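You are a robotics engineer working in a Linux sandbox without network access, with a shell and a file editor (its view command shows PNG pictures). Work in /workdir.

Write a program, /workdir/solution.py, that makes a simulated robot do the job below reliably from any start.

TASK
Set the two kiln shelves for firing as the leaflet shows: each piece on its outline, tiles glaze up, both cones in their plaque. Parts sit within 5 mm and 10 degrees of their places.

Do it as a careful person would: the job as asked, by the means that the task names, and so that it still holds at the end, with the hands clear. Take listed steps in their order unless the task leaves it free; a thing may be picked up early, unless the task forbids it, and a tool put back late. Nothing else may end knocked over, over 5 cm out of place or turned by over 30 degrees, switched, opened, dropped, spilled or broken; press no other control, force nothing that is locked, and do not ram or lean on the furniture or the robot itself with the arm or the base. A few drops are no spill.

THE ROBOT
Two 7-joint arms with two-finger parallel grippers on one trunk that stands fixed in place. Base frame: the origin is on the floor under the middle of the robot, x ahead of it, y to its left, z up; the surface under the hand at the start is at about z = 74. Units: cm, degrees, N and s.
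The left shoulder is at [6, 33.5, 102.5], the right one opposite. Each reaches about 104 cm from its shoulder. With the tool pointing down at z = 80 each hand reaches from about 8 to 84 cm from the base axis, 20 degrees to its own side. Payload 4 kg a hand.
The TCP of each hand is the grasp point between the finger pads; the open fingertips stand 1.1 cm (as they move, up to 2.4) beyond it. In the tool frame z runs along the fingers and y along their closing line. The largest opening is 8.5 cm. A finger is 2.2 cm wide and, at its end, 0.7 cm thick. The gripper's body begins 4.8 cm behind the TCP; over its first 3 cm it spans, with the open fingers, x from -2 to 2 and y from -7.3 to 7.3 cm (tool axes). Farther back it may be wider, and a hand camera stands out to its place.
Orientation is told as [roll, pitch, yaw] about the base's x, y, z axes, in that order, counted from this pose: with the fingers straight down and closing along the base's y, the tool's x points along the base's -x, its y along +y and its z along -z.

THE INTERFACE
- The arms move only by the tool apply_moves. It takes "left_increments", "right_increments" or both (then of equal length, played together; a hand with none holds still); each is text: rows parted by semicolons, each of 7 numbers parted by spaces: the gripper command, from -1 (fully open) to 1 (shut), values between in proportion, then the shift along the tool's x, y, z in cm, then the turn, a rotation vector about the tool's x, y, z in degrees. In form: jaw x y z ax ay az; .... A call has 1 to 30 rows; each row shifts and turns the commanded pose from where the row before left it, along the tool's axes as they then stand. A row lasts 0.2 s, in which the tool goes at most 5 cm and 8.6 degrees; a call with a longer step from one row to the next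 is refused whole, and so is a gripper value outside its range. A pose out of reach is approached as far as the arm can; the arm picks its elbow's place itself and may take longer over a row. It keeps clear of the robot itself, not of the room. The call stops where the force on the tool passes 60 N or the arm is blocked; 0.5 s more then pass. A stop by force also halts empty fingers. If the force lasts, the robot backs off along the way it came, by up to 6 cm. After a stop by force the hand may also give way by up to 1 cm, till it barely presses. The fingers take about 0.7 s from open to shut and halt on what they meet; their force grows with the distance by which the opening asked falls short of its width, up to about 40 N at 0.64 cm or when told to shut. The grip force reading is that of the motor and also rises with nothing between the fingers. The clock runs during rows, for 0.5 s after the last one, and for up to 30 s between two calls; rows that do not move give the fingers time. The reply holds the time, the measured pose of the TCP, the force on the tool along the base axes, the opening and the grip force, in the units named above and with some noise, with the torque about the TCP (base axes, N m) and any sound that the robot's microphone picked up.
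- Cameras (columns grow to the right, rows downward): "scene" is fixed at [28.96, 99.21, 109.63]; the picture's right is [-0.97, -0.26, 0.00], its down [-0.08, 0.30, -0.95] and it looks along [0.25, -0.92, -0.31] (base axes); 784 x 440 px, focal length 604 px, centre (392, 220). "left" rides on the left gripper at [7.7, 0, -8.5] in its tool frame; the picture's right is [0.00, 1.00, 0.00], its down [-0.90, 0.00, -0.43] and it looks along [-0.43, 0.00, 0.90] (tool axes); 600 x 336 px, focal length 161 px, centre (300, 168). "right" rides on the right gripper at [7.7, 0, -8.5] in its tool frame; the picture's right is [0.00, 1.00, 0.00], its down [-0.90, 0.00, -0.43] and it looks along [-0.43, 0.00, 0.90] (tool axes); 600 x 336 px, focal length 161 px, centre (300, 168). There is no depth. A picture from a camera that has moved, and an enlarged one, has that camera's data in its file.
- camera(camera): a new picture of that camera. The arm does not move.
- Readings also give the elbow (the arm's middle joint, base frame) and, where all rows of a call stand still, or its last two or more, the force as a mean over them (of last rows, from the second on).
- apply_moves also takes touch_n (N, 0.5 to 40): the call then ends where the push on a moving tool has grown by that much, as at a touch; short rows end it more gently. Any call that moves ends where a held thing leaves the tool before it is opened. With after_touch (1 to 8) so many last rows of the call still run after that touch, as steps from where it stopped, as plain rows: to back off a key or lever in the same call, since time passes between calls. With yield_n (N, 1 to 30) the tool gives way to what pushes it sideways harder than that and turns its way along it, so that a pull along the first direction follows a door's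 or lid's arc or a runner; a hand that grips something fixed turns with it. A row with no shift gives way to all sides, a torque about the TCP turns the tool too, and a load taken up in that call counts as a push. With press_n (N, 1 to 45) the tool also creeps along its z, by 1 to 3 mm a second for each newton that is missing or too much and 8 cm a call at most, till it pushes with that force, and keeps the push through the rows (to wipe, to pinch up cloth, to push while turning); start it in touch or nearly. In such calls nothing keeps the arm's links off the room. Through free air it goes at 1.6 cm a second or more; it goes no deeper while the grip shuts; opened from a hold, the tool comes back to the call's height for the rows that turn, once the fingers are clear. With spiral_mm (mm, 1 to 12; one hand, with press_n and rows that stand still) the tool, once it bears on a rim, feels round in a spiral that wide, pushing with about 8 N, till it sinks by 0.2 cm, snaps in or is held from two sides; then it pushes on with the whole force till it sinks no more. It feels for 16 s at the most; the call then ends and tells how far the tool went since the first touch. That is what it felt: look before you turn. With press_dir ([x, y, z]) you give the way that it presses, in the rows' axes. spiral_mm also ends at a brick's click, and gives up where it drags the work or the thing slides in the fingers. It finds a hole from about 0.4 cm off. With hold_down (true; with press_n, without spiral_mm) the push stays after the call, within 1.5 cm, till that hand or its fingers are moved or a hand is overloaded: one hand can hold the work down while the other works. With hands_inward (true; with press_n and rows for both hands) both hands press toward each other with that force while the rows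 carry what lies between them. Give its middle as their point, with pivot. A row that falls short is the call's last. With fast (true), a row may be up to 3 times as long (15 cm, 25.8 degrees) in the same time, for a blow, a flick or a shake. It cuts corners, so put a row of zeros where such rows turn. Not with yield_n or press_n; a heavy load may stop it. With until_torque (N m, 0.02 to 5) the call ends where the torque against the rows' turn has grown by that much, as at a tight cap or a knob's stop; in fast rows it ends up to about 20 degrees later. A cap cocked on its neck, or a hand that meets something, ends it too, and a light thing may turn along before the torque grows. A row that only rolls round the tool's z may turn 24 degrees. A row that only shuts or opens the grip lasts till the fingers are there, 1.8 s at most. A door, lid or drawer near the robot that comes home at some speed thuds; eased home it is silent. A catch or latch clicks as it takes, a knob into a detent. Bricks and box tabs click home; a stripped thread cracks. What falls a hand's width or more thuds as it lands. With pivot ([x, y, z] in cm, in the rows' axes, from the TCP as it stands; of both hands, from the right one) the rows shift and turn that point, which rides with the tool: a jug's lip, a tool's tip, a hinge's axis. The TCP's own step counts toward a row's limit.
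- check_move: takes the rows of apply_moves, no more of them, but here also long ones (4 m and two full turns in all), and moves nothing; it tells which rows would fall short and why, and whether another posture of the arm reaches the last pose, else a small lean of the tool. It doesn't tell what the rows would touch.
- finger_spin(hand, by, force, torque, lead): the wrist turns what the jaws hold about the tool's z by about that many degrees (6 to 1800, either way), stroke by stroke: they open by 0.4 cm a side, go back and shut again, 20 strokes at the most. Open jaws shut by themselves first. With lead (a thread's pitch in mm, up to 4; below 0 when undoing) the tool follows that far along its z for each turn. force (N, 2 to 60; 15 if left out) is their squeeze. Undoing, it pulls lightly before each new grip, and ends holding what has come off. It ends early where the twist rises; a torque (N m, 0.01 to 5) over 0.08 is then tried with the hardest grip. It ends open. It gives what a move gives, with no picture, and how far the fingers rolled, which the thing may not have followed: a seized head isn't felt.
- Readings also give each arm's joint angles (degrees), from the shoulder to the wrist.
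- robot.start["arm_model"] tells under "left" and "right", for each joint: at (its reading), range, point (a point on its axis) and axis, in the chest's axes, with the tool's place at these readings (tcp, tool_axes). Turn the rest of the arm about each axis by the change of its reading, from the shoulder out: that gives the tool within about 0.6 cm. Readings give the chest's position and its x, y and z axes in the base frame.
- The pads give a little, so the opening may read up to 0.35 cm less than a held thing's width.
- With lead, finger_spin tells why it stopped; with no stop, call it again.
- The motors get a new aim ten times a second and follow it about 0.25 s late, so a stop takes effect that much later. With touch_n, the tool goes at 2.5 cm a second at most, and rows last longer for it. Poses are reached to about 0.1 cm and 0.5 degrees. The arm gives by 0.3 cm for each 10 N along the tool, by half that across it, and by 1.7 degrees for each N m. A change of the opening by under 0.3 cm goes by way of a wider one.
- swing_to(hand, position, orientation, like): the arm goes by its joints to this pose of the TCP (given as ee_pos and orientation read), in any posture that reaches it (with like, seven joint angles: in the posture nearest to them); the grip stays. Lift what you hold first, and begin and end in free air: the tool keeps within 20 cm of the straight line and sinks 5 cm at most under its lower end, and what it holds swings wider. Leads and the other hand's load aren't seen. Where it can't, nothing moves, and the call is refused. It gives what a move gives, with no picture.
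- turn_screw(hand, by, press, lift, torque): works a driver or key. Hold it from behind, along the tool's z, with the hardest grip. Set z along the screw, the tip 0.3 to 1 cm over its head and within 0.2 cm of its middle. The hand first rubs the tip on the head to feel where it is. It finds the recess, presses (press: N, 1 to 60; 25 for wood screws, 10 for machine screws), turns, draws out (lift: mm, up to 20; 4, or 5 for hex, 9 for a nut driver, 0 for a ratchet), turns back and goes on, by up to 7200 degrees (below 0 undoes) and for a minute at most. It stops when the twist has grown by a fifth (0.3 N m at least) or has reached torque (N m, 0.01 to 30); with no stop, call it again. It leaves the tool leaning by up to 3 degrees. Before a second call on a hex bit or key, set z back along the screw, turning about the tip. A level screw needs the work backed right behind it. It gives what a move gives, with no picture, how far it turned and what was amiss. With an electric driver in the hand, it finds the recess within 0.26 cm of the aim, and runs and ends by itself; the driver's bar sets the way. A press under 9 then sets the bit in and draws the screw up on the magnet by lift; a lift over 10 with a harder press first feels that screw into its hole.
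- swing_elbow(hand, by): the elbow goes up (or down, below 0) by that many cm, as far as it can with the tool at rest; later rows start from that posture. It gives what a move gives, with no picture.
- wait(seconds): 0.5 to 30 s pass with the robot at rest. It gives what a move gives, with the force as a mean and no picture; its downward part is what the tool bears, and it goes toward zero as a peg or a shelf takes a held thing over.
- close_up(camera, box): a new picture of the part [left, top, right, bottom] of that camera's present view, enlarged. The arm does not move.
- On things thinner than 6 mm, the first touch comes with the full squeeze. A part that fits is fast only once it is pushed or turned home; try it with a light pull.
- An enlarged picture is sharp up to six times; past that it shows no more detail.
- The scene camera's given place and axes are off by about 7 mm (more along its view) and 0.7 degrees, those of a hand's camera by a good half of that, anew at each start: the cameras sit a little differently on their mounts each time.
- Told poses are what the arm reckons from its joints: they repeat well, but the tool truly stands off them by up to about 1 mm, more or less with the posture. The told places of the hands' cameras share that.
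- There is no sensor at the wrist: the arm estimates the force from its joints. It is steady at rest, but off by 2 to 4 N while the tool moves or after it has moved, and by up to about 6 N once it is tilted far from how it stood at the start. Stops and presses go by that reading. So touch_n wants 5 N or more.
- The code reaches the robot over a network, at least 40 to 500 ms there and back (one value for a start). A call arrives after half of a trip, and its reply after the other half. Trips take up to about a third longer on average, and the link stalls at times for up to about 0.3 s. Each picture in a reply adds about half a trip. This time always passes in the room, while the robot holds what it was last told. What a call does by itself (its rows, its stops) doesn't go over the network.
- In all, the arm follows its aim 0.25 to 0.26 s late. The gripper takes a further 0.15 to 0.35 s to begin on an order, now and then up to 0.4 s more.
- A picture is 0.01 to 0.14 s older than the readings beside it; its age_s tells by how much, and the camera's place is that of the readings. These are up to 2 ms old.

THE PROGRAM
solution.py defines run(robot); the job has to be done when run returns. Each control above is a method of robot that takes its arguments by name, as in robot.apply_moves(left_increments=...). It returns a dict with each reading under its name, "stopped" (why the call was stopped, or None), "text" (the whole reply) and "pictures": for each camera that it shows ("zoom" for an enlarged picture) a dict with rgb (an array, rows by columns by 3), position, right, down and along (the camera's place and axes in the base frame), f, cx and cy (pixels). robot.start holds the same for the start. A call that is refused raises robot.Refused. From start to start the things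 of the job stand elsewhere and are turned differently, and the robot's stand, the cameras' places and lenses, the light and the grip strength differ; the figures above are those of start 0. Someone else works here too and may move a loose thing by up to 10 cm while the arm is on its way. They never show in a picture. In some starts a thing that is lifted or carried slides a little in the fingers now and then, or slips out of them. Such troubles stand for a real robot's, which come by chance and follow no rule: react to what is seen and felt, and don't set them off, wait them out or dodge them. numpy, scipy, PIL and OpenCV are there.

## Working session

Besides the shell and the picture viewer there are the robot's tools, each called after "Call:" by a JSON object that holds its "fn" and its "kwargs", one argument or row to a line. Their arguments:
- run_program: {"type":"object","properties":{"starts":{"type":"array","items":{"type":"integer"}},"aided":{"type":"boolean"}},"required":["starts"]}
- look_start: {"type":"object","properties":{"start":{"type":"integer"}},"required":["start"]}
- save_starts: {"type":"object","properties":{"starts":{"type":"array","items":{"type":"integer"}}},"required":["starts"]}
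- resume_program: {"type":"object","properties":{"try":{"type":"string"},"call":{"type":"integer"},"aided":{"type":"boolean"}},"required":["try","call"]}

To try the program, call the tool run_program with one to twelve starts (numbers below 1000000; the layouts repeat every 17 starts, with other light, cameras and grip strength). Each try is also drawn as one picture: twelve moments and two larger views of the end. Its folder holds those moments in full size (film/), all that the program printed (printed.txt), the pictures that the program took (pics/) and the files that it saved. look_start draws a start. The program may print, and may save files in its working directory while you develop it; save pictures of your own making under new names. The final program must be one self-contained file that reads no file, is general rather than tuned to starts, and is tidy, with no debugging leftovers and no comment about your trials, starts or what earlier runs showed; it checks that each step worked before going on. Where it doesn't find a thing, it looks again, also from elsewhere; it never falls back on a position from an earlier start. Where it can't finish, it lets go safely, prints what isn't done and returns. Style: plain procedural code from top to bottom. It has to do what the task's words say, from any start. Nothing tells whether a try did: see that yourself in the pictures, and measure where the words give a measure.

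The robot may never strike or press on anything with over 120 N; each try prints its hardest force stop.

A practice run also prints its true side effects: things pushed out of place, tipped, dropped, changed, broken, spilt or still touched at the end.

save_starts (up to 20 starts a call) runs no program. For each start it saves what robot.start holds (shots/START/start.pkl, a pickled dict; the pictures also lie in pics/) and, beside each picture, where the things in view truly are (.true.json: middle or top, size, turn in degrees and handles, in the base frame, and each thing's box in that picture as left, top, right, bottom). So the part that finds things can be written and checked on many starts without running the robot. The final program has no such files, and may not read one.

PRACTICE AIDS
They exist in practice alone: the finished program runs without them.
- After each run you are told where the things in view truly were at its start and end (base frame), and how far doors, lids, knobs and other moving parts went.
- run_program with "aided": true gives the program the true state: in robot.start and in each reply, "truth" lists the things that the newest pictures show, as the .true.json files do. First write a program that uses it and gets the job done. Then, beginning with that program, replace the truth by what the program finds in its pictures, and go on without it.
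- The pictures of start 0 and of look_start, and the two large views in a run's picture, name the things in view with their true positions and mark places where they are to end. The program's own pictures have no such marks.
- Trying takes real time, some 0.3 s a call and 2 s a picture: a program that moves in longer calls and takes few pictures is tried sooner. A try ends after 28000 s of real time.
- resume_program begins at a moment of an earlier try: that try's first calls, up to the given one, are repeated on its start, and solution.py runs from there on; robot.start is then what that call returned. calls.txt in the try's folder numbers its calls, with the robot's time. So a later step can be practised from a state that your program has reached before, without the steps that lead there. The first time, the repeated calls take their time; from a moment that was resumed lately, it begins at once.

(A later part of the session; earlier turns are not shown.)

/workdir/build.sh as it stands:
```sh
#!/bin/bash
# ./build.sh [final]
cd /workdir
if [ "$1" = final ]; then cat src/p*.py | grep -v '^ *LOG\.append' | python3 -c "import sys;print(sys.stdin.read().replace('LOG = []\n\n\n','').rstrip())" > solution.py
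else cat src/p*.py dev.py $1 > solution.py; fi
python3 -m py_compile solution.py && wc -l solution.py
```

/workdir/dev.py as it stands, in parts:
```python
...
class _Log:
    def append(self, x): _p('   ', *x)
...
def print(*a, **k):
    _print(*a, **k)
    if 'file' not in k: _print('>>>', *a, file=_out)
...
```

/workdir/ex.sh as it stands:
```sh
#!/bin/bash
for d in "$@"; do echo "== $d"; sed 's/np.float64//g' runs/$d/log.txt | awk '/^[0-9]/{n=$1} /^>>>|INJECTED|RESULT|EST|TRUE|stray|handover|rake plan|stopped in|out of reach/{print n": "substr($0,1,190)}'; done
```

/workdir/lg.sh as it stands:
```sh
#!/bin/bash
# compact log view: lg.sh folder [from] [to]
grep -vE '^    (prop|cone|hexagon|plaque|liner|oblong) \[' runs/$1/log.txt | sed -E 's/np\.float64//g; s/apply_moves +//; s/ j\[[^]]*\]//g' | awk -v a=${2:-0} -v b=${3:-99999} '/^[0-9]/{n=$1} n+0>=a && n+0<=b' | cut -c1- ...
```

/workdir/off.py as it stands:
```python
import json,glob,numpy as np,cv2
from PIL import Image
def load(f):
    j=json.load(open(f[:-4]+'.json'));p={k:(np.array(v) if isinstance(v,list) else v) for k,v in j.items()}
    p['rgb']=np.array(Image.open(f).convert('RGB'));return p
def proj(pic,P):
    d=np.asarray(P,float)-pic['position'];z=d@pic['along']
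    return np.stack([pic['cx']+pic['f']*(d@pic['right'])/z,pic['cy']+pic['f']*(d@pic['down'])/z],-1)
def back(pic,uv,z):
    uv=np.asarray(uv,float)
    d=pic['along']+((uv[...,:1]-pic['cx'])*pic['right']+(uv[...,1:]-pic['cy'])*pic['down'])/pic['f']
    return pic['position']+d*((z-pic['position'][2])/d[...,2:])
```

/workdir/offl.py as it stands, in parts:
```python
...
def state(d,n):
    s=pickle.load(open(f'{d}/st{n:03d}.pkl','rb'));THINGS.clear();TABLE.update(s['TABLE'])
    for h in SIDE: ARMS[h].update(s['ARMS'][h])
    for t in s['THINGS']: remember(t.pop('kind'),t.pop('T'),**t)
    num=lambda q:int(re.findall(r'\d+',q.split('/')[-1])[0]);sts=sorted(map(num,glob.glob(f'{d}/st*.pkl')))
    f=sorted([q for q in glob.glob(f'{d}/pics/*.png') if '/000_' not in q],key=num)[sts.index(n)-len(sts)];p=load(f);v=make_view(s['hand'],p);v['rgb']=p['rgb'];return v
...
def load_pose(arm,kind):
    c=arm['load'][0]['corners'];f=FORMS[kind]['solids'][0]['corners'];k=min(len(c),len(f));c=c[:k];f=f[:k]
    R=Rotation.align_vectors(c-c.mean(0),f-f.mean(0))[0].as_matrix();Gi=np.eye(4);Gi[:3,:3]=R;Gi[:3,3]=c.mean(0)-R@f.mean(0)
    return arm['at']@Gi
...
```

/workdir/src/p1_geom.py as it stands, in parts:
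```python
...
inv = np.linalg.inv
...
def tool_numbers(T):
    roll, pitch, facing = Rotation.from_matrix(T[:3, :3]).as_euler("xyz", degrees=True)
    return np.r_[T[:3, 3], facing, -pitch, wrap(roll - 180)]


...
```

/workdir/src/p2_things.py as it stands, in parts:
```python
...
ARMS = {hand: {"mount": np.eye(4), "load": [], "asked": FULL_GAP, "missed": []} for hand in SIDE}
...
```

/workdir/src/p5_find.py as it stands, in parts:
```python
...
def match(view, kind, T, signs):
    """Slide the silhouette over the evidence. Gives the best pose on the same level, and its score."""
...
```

View /workdir/my/m.png

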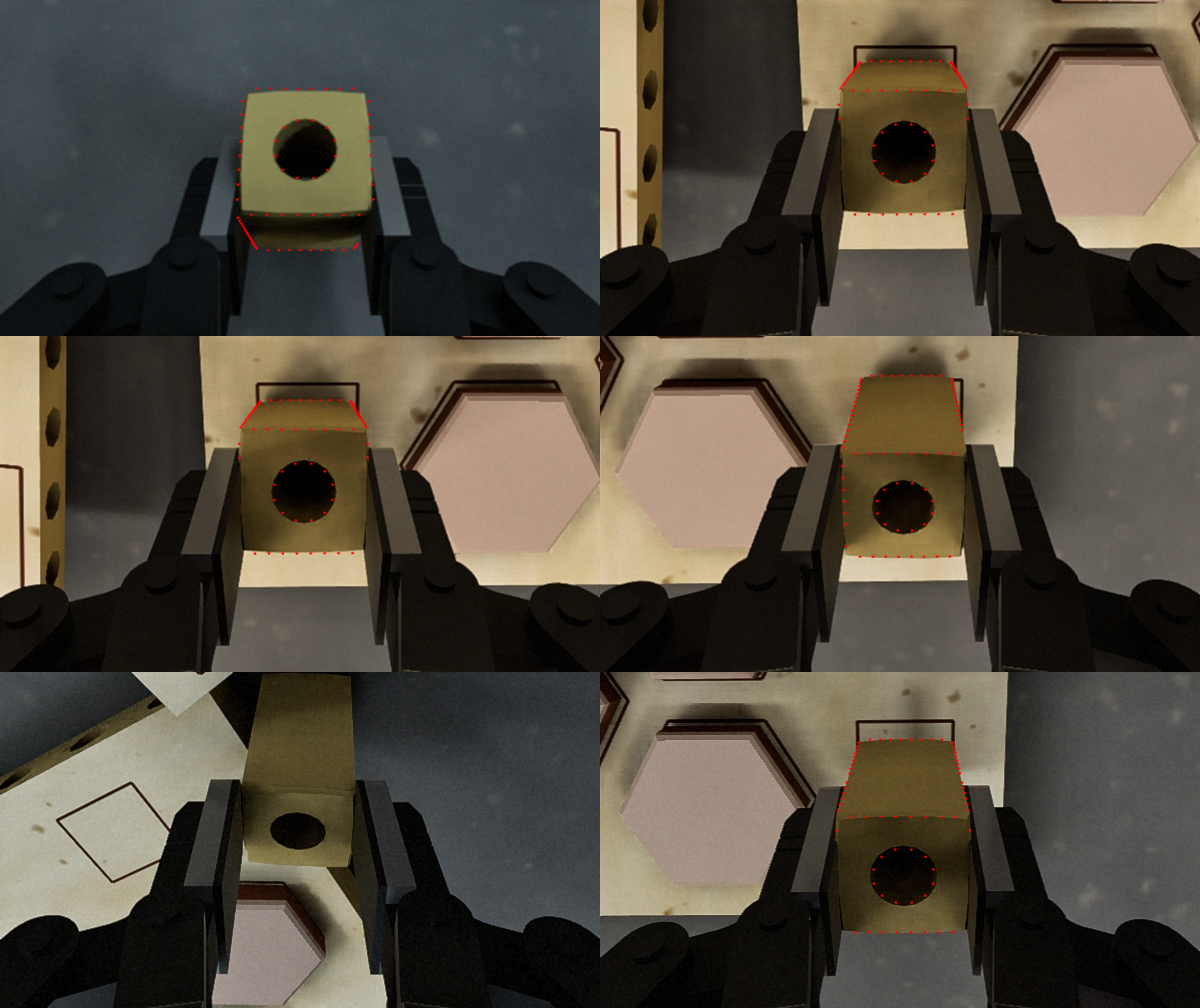

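```bash
cd /workdir; ./lg.sh 038_start60 355 397 170; ./lg.sh 038_start62 335 386 170
```

```text
355 camera left   
356 close_up left   
    cone turns [(1.0), (0.25), (0.73), (0.28)]
    measure cone [64.15 44.98 74.02] [0.   0.01 1.  ]
  plan 0.02s cone 1 ('left', [64.1, 45.0, 74.0], [0.4, -0.0, 3.7, 180.0, 12.0, 0.0], 1.4, [59.6, -8.5, 83.3], (5.0), [])
357 549.7 left n6 [63.76, 45.26, 77.66] [0.0, 11.9, 139.6] gap 3.65 F[0.9, -0.6, -0.2]  
358 551.3 left n3 [63.76, 45.26, 77.69] [0.0, 12.0, 139.6] gap 2.20 F[1.2, -0.5, 0.3]  
359 555.6 left n18 [59.12, -8.56, 88.77] [0.0, 12.1, -178.0] gap 2.20 F[0.6, 0.3, 0.1]  
360 close_up left   
    in hand cone [ 0.    0.04  0.01 -0.03 -0.   -0.01] 0.93 1.8
    measure plaque [56.93 -8.78 82.8 ] [0.18 0.04 0.93]
361 556.7 left n2 [59.28, -8.61, 88.13] [0.0, 12.1, -178.0] gap 2.20 F[0.3, 0.4, -0.7]  
362 558.3 left n5 [59.44, -8.65, 87.01] [0.0, 12.1, -177.5] gap 2.20 F[-0.1, 0.6, -0.6]  
    lowered to [0.09 0.01 0.04]
363 559.8 left n3 [59.44, -8.64, 87.01] [0.0, 12.1, -177.5] gap 2.81 F[0.0, 0.5, -0.1]  
364 561.0 left n3 [59.44, -8.72, 93.5] [0.0, 12.1, -177.5] gap 2.81 F[0.2, 0.4, -1.4]  
365 camera left   
    measure cone [59.93 -8.66 83.32] [0.2  0.5  0.95]
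366 close_up left   
    cone turns [(0.97), (0.51), (0.72), (0.52)]
    measure cone [59.91 -8.66 83.32] [0.   0.01 0.97]
    measure plaque [57.09 -8.78 82.8 ] [0.16 1.31 0.61]
    seat cone 0 [0.08 2.34]
  plan 0.01s cone 1 ('left', [50.4, 44.8, 74.0], [0.0, 0.0, 3.5, 0.0, -0.0, 0.0], 1.4, [54.3, -8.8, 83.3], (10.8), [])
  plan 0.01s cone 1 ('left', [50.4, 44.8, 74.0], [0.0, 0.0, 3.5, 0.0, -0.0, 0.0], 1.4, [54.3, -8.8, 83.3], (10.8), [])
367 566.0 left n17 [50.43, 44.76, 84.04] [0.1, -0.1, 171.1] gap 3.60 F[1.4, 0.1, -1.3]  
368 camera left   
369 close_up left   
    cone turns [(0.89), (0.38), (0.8), (0.45)]
    measure cone [50.43 44.67 74.02] [0.   0.01 0.89]
  plan 0.01s cone 1 ('left', [50.4, 44.7, 74.0], [0.0, 0.0, 3.5, 0.0, -0.0, 0.0], 1.4, [54.3, -8.8, 83.3], (6.8), [])
370 570.1 left n6 [50.39, 44.69, 77.57] [0.0, -0.1, 171.1] gap 3.60 F[-0.1, 1.4, -0.3]  
371 571.7 left n3 [50.4, 44.7, 77.59] [0.0, -0.1, 171.1] gap 2.20 F[0.1, 1.8, -0.1]  
372 578.6 left n29 [54.19, -8.83, 88.39] [0.3, 0.0, 0.9] gap 2.20 F[0.7, 0.8, -1.1]  
373 close_up left   
    gain 0.02
    in hand cone [-0.07  0.05  0.    0.04  0.05 -0.08] 0.81 1.47
    measure plaque [57.06 -8.83 82.8 ] [0.06 0.88 0.85]
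374 580.6 left n2 [54.11, -8.95, 87.9] [0.2, 0.0, -0.1] gap 2.20 F[1.2, 1.4, -2.0]  
375 582.2 left n5 [54.19, -8.88, 86.88] [0.2, -0.1, -0.1] gap 2.20 F[0.5, 0.5, 1.7]  
    lowered to [0.   0.   0.09]
376 584.2 left n3 [54.2, -8.85, 86.78] [-0.3, 0.1, -0.1] gap 2.81 F[-0.2, 0.5, -0.1]  
377 585.3 left n3 [54.19, -8.77, 93.34] [-0.3, 0.0, -0.1] gap 2.81 F[0.5, 0.6, -2.6]  
378 camera left   
    measure cone [54.27 -8.79 83.32] [0.04 0.86 0.82]
379 close_up left   
    cone turns [(0.93), (0.44), (0.73), (0.45)]
    measure cone [54.31 -8.8  83.32] [0.   0.01 0.93]
    measure plaque [57.11 -8.66 82.8 ] [0.18 2.13 0.69]
    seat cone 1 [0.04 1.4 ]
380 592.6 left n29 [45.34, 62.08, 98.12] [-0.2, 0.1, 179.7] gap 2.81 F[0.5, 0.9, -1.4]  
381 596.4 right n16 [52.11, -7.13, 99.88] [0.1, 11.9, 161.1] gap 8.53 F[1.9, 0.7, -1.2]  
382 camera right   
383 close_up right   
384 600.4 right n16 [55.14, -13.24, 99.92] [0.2, 11.9, -108.8] gap 8.53 F[-0.3, 0.6, -1.4]  
385 camera right   
386 close_up right   
    inspect plaque 0 0.67 False [0.34 0.03]
    inspect liner 0 0.69 False [0.08 0.08]
    inspect liner 1 0.73 False [0.1  0.46]
    inspect oblong 0 0.89 False [0.01 0.02]
    inspect oblong 1 0.87 False [0.14 0.03]
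    inspect cone 0 0.83 False [0.03 0.43]
    inspect cone 1 0.93 False [0.04 1.07]
  plan 0.18s plaque 1 ('right', [57.1, -8.9, 82.8], [0.0, 0.0, 2.5, 0.0, -0.0, 0.0], 0.6, [56.8, -8.8, 82.8], (71.7), ['cone', 'cone'])
  plan 0.18s plaque 1 ('right', [57.1, -8.9, 82.8], [0.0, 0.0, 2.5, 0.0, -0.0, 0.0], 0.6, [56.8, -8.8, 82.8], (71.7), ['cone', 'cone'])
387 swing_elbow  603.7  
388 606.6 right n11 [52.66, -11.04, 94.38] [-0.1, 12.1, -154.5] gap 8.53 F[-0.5, -0.6, -0.8]  
389 camera right   
390 close_up right   
    measure plaque [57.06 -8.89 82.8 ] [0.05 0.2  0.96]
    measure upper shelf [56.76 -8.89 81.3 ] [0.04 0.01 0.78]
    seat plaque 0 [0.3  0.16]
  plan 0.02s cone 1 ('right', [59.9, -8.8, 83.3], [0.0, -0.0, 3.5, 180.0, -0.0, 0.0], 1.4, [59.9, -8.8, 83.3], (4.2), [])
  plan 0.02s cone 1 ('right', [59.9, -8.8, 83.3], [0.0, -0.0, 3.5, 180.0, -0.0, 0.0], 1.4, [59.9, -8.8, 83.3], (4.2), [])
391 608.6 right n5 [55.4, -10.83, 94.88] [-0.1, 12.2, -155.4] gap 8.53 F[0.9, 0.8, -1.4]  
392 camera right   
393 close_up right   
    cone turns [(0.93), (0.53), (0.63), (0.44)]
    measure cone [59.91 -8.79 83.32] [0.   0.17 0.94]
    measure plaque [57.11 -8.76 82.8 ] [0.14 0.17 0.59]
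    seat cone 0 [0.12 0.64]
  plan 0.02s cone 1 ('right', [54.3, -9.0, 83.3], [0.0, -0.0, 3.5, 180.0, -0.0, 0.0], 1.4, [54.3, -8.9, 83.3], (4.1), [])
  plan 0.02s cone 1 ('right', [54.3, -9.0, 83.3], [0.0, -0.0, 3.5, 180.0, -0.0, 0.0], 1.4, [54.3, -8.9, 83.3], (4.1), [])
394 610.9 right n6 [49.87, -11.24, 94.94] [-0.1, 12.1, -153.1] gap 8.53 F[1.9, 1.3, 0.6]  
395 camera right   
396 close_up right   
    cone turns [(0.99), (0.48), (0.69), (0.41)]
    measure cone [54.31 -8.99 83.32] [0.   0.03 0.99]
    measure plaque [57.12 -8.79 82.8 ] [0.03 0.22 0.53]
    seat cone 1 [0.1  2.09]
THINGS bottom shelf [56.8 -8.8 74. ] 91; leaflet [80.1  5.1 74. ] 0; upper shelf [56.8 -8.9 81.3] 91 s0; wall [80.1  5.1 74. ] 0; stand [53.9 25.9 74. ] 83; hexagon [53.4
397 614.9 right n15 [44.98, -62.0, 98.13] [0.1, 0.2, -179.9] gap 8.53 F[0.8, -0.1, -1.3]  
>>> Both shelves are set.
THINGS bottom shelf [56.8 -8.8 74. ] 91; leaflet [80.1  5.1 74. ] 0; upper shelf [56.8 -8.9 81.3] 91 s0; wall [80.1  5.1 74. ] 0; stand [53.9 25.9 74. ] 83; hexagon [53.4
real 1107.8220677375793 cpu 42.130417516
335 635.3 left n3 [54.56, -22.69, 91.78] [0.0, 21.8, 89.9] gap 5.72 F[-1.9, 1.1, -0.3]  
336 camera left   
    measure oblong [ 54.49 -23.19  82.78] [0.12 0.13 0.97]
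337 close_up left   
    measure oblong [ 54.52 -23.26  82.78] [0.07 0.08 0.99]
    measure upper shelf [ 58.32 -15.04  81.28] [0.12 0.02 0.73]
    seat oblong 1 [0.18 0.02]
  plan 0.03s cone 2 ('left', [60.6, 45.6, 74.0], [-0.4, 0.0, 3.7, 0.0, 12.0, 0.0], 1.4, [55.4, -14.9, 83.3], (9.7), [])
  plan 0.02s cone 2 ('left', [60.6, 45.6, 74.0], [-0.4, 0.0, 3.7, 0.0, 12.0, 0.0], 1.4, [55.4, -14.9, 83.3], (9.7), [])
338 642.4 left n23 [60.47, 45.37, 84.05] [-0.1, 11.9, -136.9] gap 3.64 F[-0.7, -0.8, -0.2]  
339 camera left   
340 close_up left   
    cone turns [(1.0), (0.36), (0.77), (0.29)]
    measure cone [60.52 45.61 74.  ] [0.   0.02 1.  ]
  plan 0.02s cone 1 ('left', [60.5, 45.6, 74.0], [-0.4, 0.0, 3.7, 0.0, 12.0, 0.0], 1.4, [55.4, -14.9, 83.3], (5.6), [])
341 647.6 left n6 [60.29, 45.32, 77.6] [-0.1, 12.0, -139.9] gap 3.64 F[-1.3, -1.6, 0.6]  
342 649.4 left n3 [60.29, 45.32, 77.6] [-0.1, 12.0, -139.9] gap 2.20 F[-1.8, -1.7, 0.4]  
343 654.1 left n19 [55.09, -14.93, 88.83] [0.2, 12.3, 179.8] gap 2.20 F[-1.3, -0.4, -1.7]  
344 close_up left   
    gain 0.02
    in hand cone [ 0.06  0.01  0.02 -0.01 -0.   -0.02] 0.84 1.54
    measure plaque [ 58.23 -14.88  82.78] [0.02 0.02 0.95]
345 656.7 left n2 [55.07, -14.84, 88.25] [0.2, 12.4, 179.8] gap 2.20 F[-1.1, -0.1, -1.6]  
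346 658.6 left n5 [55.02, -14.91, 86.97] [-0.3, 11.7, -179.9] gap 2.20 F[-2.1, -0.7, -0.1]  
    lowered to [ 0.03 -0.04  0.01]
347 660.4 left n3 [55.02, -14.92, 87.0] [-0.2, 11.7, -179.9] gap 2.81 F[-1.9, -0.9, -0.5]  
348 661.8 left n3 [54.99, -14.9, 93.46] [-0.2, 11.7, -179.9] gap 2.81 F[-1.0, -0.3, 0.0]  
349 camera left   
    measure cone [ 55.3  -14.83  83.3 ] [0.14 0.26 0.92]
350 close_up left   
    cone turns [(1.0), (0.42), (0.72), (0.57)]
    measure cone [ 55.31 -14.83  83.3 ] [0.   0.01 1.  ]
    measure plaque [ 58.11 -14.87  82.78] [0.12 0.6  0.61]
    seat cone 0 [0.07 0.78]
  plan 0.01s cone 1 ('left', [71.8, 50.5, 74.0], [-0.7, 0.0, 3.7, 0.0, 22.0, 0.0], 1.4, [60.9, -14.8, 83.3], (11.6), [])
  plan 0.01s cone 1 ('left', [71.8, 50.5, 74.0], [-0.7, 0.0, 3.7, 0.0, 22.0, 0.0], 1.4, [60.9, -14.8, 83.3], (11.6), [])
351 668.2 left n19 [71.36, 49.91, 84.0] [-0.2, 21.9, -107.1] gap 3.60 F[-1.5, -1.0, 0.2]  
352 camera left   
353 close_up left   
    cone turns [(0.93), (0.35), (0.71), (0.35)]
    measure cone [71.75 50.54 74.  ] [0.   0.01 0.93]
  plan 0.01s cone 1 ('left', [71.8, 50.5, 74.0], [-0.7, 0.0, 3.7, 0.0, 22.0, 0.0], 1.4, [60.9, -14.8, 83.3], (7.4), [])
354 673.5 left n6 [71.36, 49.88, 77.62] [-0.2, 21.9, -107.6] gap 3.60 F[-0.4, -0.6, 0.8]  
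355 675.5 left n3 [71.38, 49.88, 77.67] [-0.1, 21.9, -107.6] gap 2.20 F[-0.5, -0.6, 0.7]  
356 680.5 left n20 [60.1, -14.86, 88.71] [0.2, 22.1, -179.4] gap 2.20 F[-1.3, -0.4, -1.1]  
357 close_up left   
    gain 0.05
    in hand cone [ 0.13  0.02  0.01 -0.01  0.03 -0.03] 0.59 1.07
    measure plaque [ 58.17 -14.87  82.78] [0.06 0.76 0.87]
358 683.0 left n2 [60.18, -14.86, 88.1] [0.0, 21.9, 179.7] gap 2.20 F[-0.7, -1.5, -0.6]  
359 684.9 left n5 [60.12, -14.79, 86.98] [0.0, 21.9, 179.7] gap 2.20 F[-0.9, -0.8, 0.8]  
    lowered to [-0.04  0.06  0.01]
360 686.6 left n3 [60.12, -14.79, 86.99] [0.0, 21.9, 179.7] gap 2.81 F[-1.1, -0.9, 1.0]  
361 688.0 left n3 [60.11, -14.79, 93.47] [0.0, 21.9, 179.7] gap 2.81 F[-0.1, -1.9, -0.7]  
362 camera left   
    measure cone [ 60.81 -14.79  83.3 ] [0.18 0.25 0.83]
363 close_up left   
    cone turns [(0.98), (0.57), (0.7), (0.56)]
    measure cone [ 60.81 -14.79  83.3 ] [0.   0.   0.98]
    measure plaque [ 58.07 -15.05  82.78] [0.21 1.97 0.6 ]
    seat cone 1 [0.37 1.83]
  plan 0.02s cone 1 ('left', [60.8, -14.8, 83.3], [-0.7, 0.0, 3.7, 0.0, 22.0, 0.0], 0.6, [60.9, -15.2, 83.3], (3.7), [])
  plan 0.02s cone 1 ('left', [60.8, -14.8, 83.3], [-0.7, 0.0, 3.7, 0.0, 22.0, 0.0], 0.6, [60.9, -15.2, 83.3], (3.7), [])
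364 691.6 left n5 [60.1, -14.82, 93.47] [0.0, 21.9, 179.7] gap 3.60 F[-0.2, -1.8, -1.0]  
365 camera left   
366 close_up left   
    cone turns [(0.99), (0.51), (0.67), (0.55)]
    measure cone [ 60.81 -14.79  83.3 ] [0.   0.01 0.98]
  plan 0.02s cone 1 ('left', [60.8, -14.8, 83.3], [-0.7, 0.0, 3.7, 0.0, 22.0, 0.0], 0.6, [60.9, -15.2, 83.3], (3.7), [])
367 697.4 left n6 [60.11, -14.81, 87.02] [0.0, 21.9, 179.7] gap 2.81 F[-1.7, -0.6, 0.2]  
368 699.2 left n3 [60.12, -14.82, 87.05] [0.0, 21.9, 179.7] gap 2.20 F[-1.6, -0.6, 0.0]  
369 701.1 left n5 [60.18, -15.15, 88.79] [-0.4, 22.2, 178.0] gap 2.20 F[-0.5, -0.6, -0.8]  
370 close_up left   
    gain 0.06
    in hand cone [ 0.16  0.02  0.03  0.01 -0.02 -0.  ] 0.69 1.18
    measure plaque [ 57.99 -15.09  82.78] [0.09 2.2  0.78]
371 703.7 left n2 [59.95, -15.06, 88.21] [0.1, 21.9, -180.0] gap 2.20 F[-1.9, -0.9, 0.1]  
372 705.5 left n5 [59.97, -15.11, 87.06] [-0.2, 22.2, -179.6] gap 2.20 F[-1.0, -1.6, 1.7]  
    lowered to [ 0.03 -0.04  0.09]
373 707.2 left n3 [59.95, -15.11, 86.9] [-0.2, 22.2, -179.6] gap 2.81 F[-1.9, -1.5, -1.0]  
374 708.6 left n3 [59.94, -15.1, 93.43] [-0.2, 22.2, -179.6] gap 2.81 F[-1.2, -0.7, -1.3]  
375 camera left   
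    measure cone [ 60.68 -15.05  83.3 ] [0.11 0.66 0.72]
376 close_up left   
    cone turns [(0.99), (0.5), (0.61), (0.6)]
    measure cone [ 60.67 -15.05  83.3 ] [0.   0.01 0.99]
    measure plaque [ 57.95 -14.94  82.78] [0.16 0.26 0.68]
    seat cone 1 [0.13 0.6 ]
377 715.3 left n21 [45.04, 62.11, 97.93] [-0.2, 0.1, 179.9] gap 2.81 F[-1.7, 0.2, -0.2]  
378 719.3 right n15 [54.08, -12.93, 99.91] [0.1, 12.0, 154.5] gap 8.53 F[1.4, -0.7, 0.0]  
379 camera right   
380 close_up right   
381 724.5 right n16 [56.24, -19.37, 99.98] [0.2, 11.9, -115.6] gap 8.53 F[0.1, -0.6, -0.9]  
382 camera right   
383 close_up right   
    inspect plaque 0 0.74 False [0.46 0.28]
    inspect liner 0 0.66 False [0.32 0.19]
    inspect liner 1 0.72 False [0.11 0.19]
    inspect oblong 0 0.89 False [0.29 0.03]
    inspect oblong 1 0.88 False [0.24 0.04]
    inspect cone 0 0.93 False [0.04 0.22]
    inspect cone 1 0.98 False [0.08 1.47]
  plan 0.17s plaque 1 ('right', [57.9, -15.0, 82.8], [2.0, -0.0, 2.5, 180.0, -0.0, 0.0], 0.6, [58.3, -15.1, 82.8], (74.3), ['cone', 'cone'])
  plan 0.17s plaque 1 ('right', [57.9, -15.0, 82.8], [2.0, -0.0, 2.5, 180.0, -0.0, 0.0], 0.6, [58.3, -15.1, 82.8], (74.3), ['cone', 'cone'])
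384 729.8 right n10 [53.22, -16.71, 94.36] [-0.1, 12.2, -160.4] gap 8.53 F[1.4, -0.9, -0.3]  
385 camera right   
386 close_up right   
    measure plaque [ 57.89 -15.07  82.78] [0.06 0.03 0.96]
    measure upper shelf [ 58.33 -15.12  81.28] [0.05 0.02 0.85]
    seat plaque 0 [0.44 0.23]
  plan 0.17s plaque 1 ('right', [57.9, -15.1, 82.8], [2.0, -0.0, 2.5, 180.0, -0.0, 0.0], 0.6, [58.3, -15.1, 82.8], (74.3), ['cone', 'cone'])
  plan 0.16s plaque 1 ('right', [57.9, -15.1, 82.8], [2.0, -0.0, 2.5, 180.0, -0.0, 0.0], 0.6, [58.3, -15.1, 82.8], (74.3), ['cone', 'cone'])
  plan 0.21s cone 1 ('right', [55.0, -15.0, 83.3], [0.0, 0.0, 3.5, 0.0, -0.0, 0.0], 1.4, [34.0, -9.0, 74.0], (4.6), [])
```

```bash
cd /workdir; cat > t20.py <<'E'
from offl import *
rows=[]
for d in sorted(glob.glob('runs/03*_start*'))+sorted(glob.glob('runs/02[4-9]_start*')):
    if not glob.glob(d+'/log.txt'): continue
    L=open(d+'/log.txt').read().split('\n');n=None;ev=[]
    for i,l in enumerate(L):
        m=re.match(r'(\d+) ',l)
        if m: n=int(m.group(1))
        if 'in hand cone' in l and 'measure plaque' in L[i+1]:
            ev.append((n,np.array(re.findall(r'-?\d+\.\d*',L[i+1])[:2],float),np.array(re.findall(r'-?\d+\.\d*',l)[:3],float)))
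    sts=sorted(glob.glob(d+'/st*.pkl'))
    if len(ev)!=2 or not sts: continue
    s=pickle.load(open(sts[-1],'rb'));th=s['THINGS']
    cones=[t for t in th if t['kind']=='cone' and t['seat'] is not None];pl=[t for t in th if t['kind']=='plaque'];us=[t for t in th if t['kind']=='upper shelf']
    if len(cones)<2 or not pl: continue
    R=cones[0]['T'][:2,:2];end=pl[0]['T'][:2,3]
    info=[]
    for n,p,x in ev:
        v=state(d,n);arm=ARMS[v['hand']];T=load_pose(arm,'cone');g=tool_numbers(inv(T)@arm['at']);info.append((round(g[3])%360,round(g[4]),x[0]))
    a,b,c=(ev[1][1]-ev[0][1])@R,(end-ev[1][1])@R,(end-us[0]['T'][:2,3])@R
    print(d[5:],a.round(2),b.round(2),'end',c.round(2),info);rows.append(np.r_[a,b,c])
rows=np.array(rows);print(rows.mean(0).round(3),rows.std(0).round(3))
E
python3 t20.py | sed 's/np.float64//g'
```

```text
032_start12 [-0.08  0.01] [-0.08  0.05] end [-0.22 -0.21] [(180, 22, (-0.08)), (180, 12, (0.01))]
032_start13 [-0.08  0.04] [0.09 0.03] end [0.09 0.13] [(180, 0, (-0.15)), (180, 12, (0.08))]
033_start1 [ 0.02 -0.05] [0.12 0.03] end [0.13 0.01] [(180, 12, (0.01)), (180, 0, (0.27))]
033_start2 [ 0.   -0.12] [ 0.02 -0.04] end [ 0.08 -0.26] [(180, 0, (-0.17)), (180, 32, (-0.05))]
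033_start27 [-0.06  0.02] [-0.03  0.11] end [-0.2   0.06] [(180, 0, (0.05)), (180, 0, (-0.0))]
033_start3 [0.06 0.01] [ 0.03 -0.05] end [ 0.12 -0.09] [(0, 0, (-0.07)), (0, 12, (-0.12))]
033_start4 [-0.29  0.07] [ 0.   -0.13] end [-0.28 -0.06] [(90, 0, (-0.02)), (0, 0, (-0.1))]
033_start6 [-0.13 -0.01] [-0.04 -0.  ] end [-0.17 -0.18] [(180, 0, (-0.12)), (180, 0, (-0.03))]
033_start7 [-0.06 -0.04] [-0.03  0.09] end [-0.01 -0.  ] [(0, 12, (0.01)), (0, 0, (0.04))]
036_start25 [0.04 0.03] [-0.01  0.23] end [0.11 0.12] [(0, 0, (-0.09)), (0, 0, (-0.13))]
038_start52 [-0.13 -0.04] [-0.05 -0.05] end [-0.02 -0.2 ] [(180, 12, (-0.17)), (180, 0, (-0.06))]
038_start56 [-0.08 -0.03] [ 0.04 -0.  ] end [-0.05  0.06] [(0, 32, (0.19)), (0, 12, (0.14))]
038_start58 [ 0.19 -0.05] [-0.    0.05] end [ 0.5 -0.2] [(0, 22, (0.04)), (180, -12, (-0.05))]
038_start61 [0.07 0.04] [-0.17  0.01] end [0.07 0.08] [(180, 0, (-0.02)), (180, 0, (-0.18))]
025_start22 [0.07 0.1 ] [ 0.09 -0.05] end [ 0.13 -0.11] [(0, 32, (-0.03)), (0, 12, (-0.07))]
028_start24 [ 0.06 -0.09] [ 0.03 -0.15] end [ 0.16 -0.32] [(0, 12, (0.01)), (180, 0, (-0.04))]
028_start25 [ 0.1  -0.14] [0.07 0.02] end [ 0.05 -0.05] [(0, 22, (-0.03)), (180, -22, (0.02))]
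028_start26 [-0.12  0.1 ] [-0.01  0.26] end [-0.2   0.46] [(180, 12, (-0.14)), (0, 0, (-0.22))]
028_start27 [-0.1   0.09] [0.   0.05] end [-0.09  0.13] [(180, 0, (0.07)), (180, 0, (0.08))]
029_start29 [0.02 0.05] [0.18 0.02] end [ 0.52 -0.08] [(180, 22, (0.13)), (180, 12, (0.2))]
029_start31 [ 0.13 -0.  ] [-0.03  0.09] end [0.11 0.  ] [(180, 0, (0.13)), (180, 0, (0.14))]
[-0.018 -0.001  0.01   0.027  0.039 -0.034] [0.109 0.065 0.073 0.095 0.201 0.17 ]
```

```bash
cd /workdir; ./build.sh; python3 -c "import ast;ast.parse(open('solution.py').read())"; python3 lint.py | head
```

```text
2097 solution.py
unused globals ['copy', 'traceback', '_resume']
undefined in through {'pace'}
undefined in go {'pace'}
undefined in _p {'_out'}
undefined in print {'_print', '_out'}
undefined in run {'_run', '_Robot'}
unused in _resume {'robot'}
```

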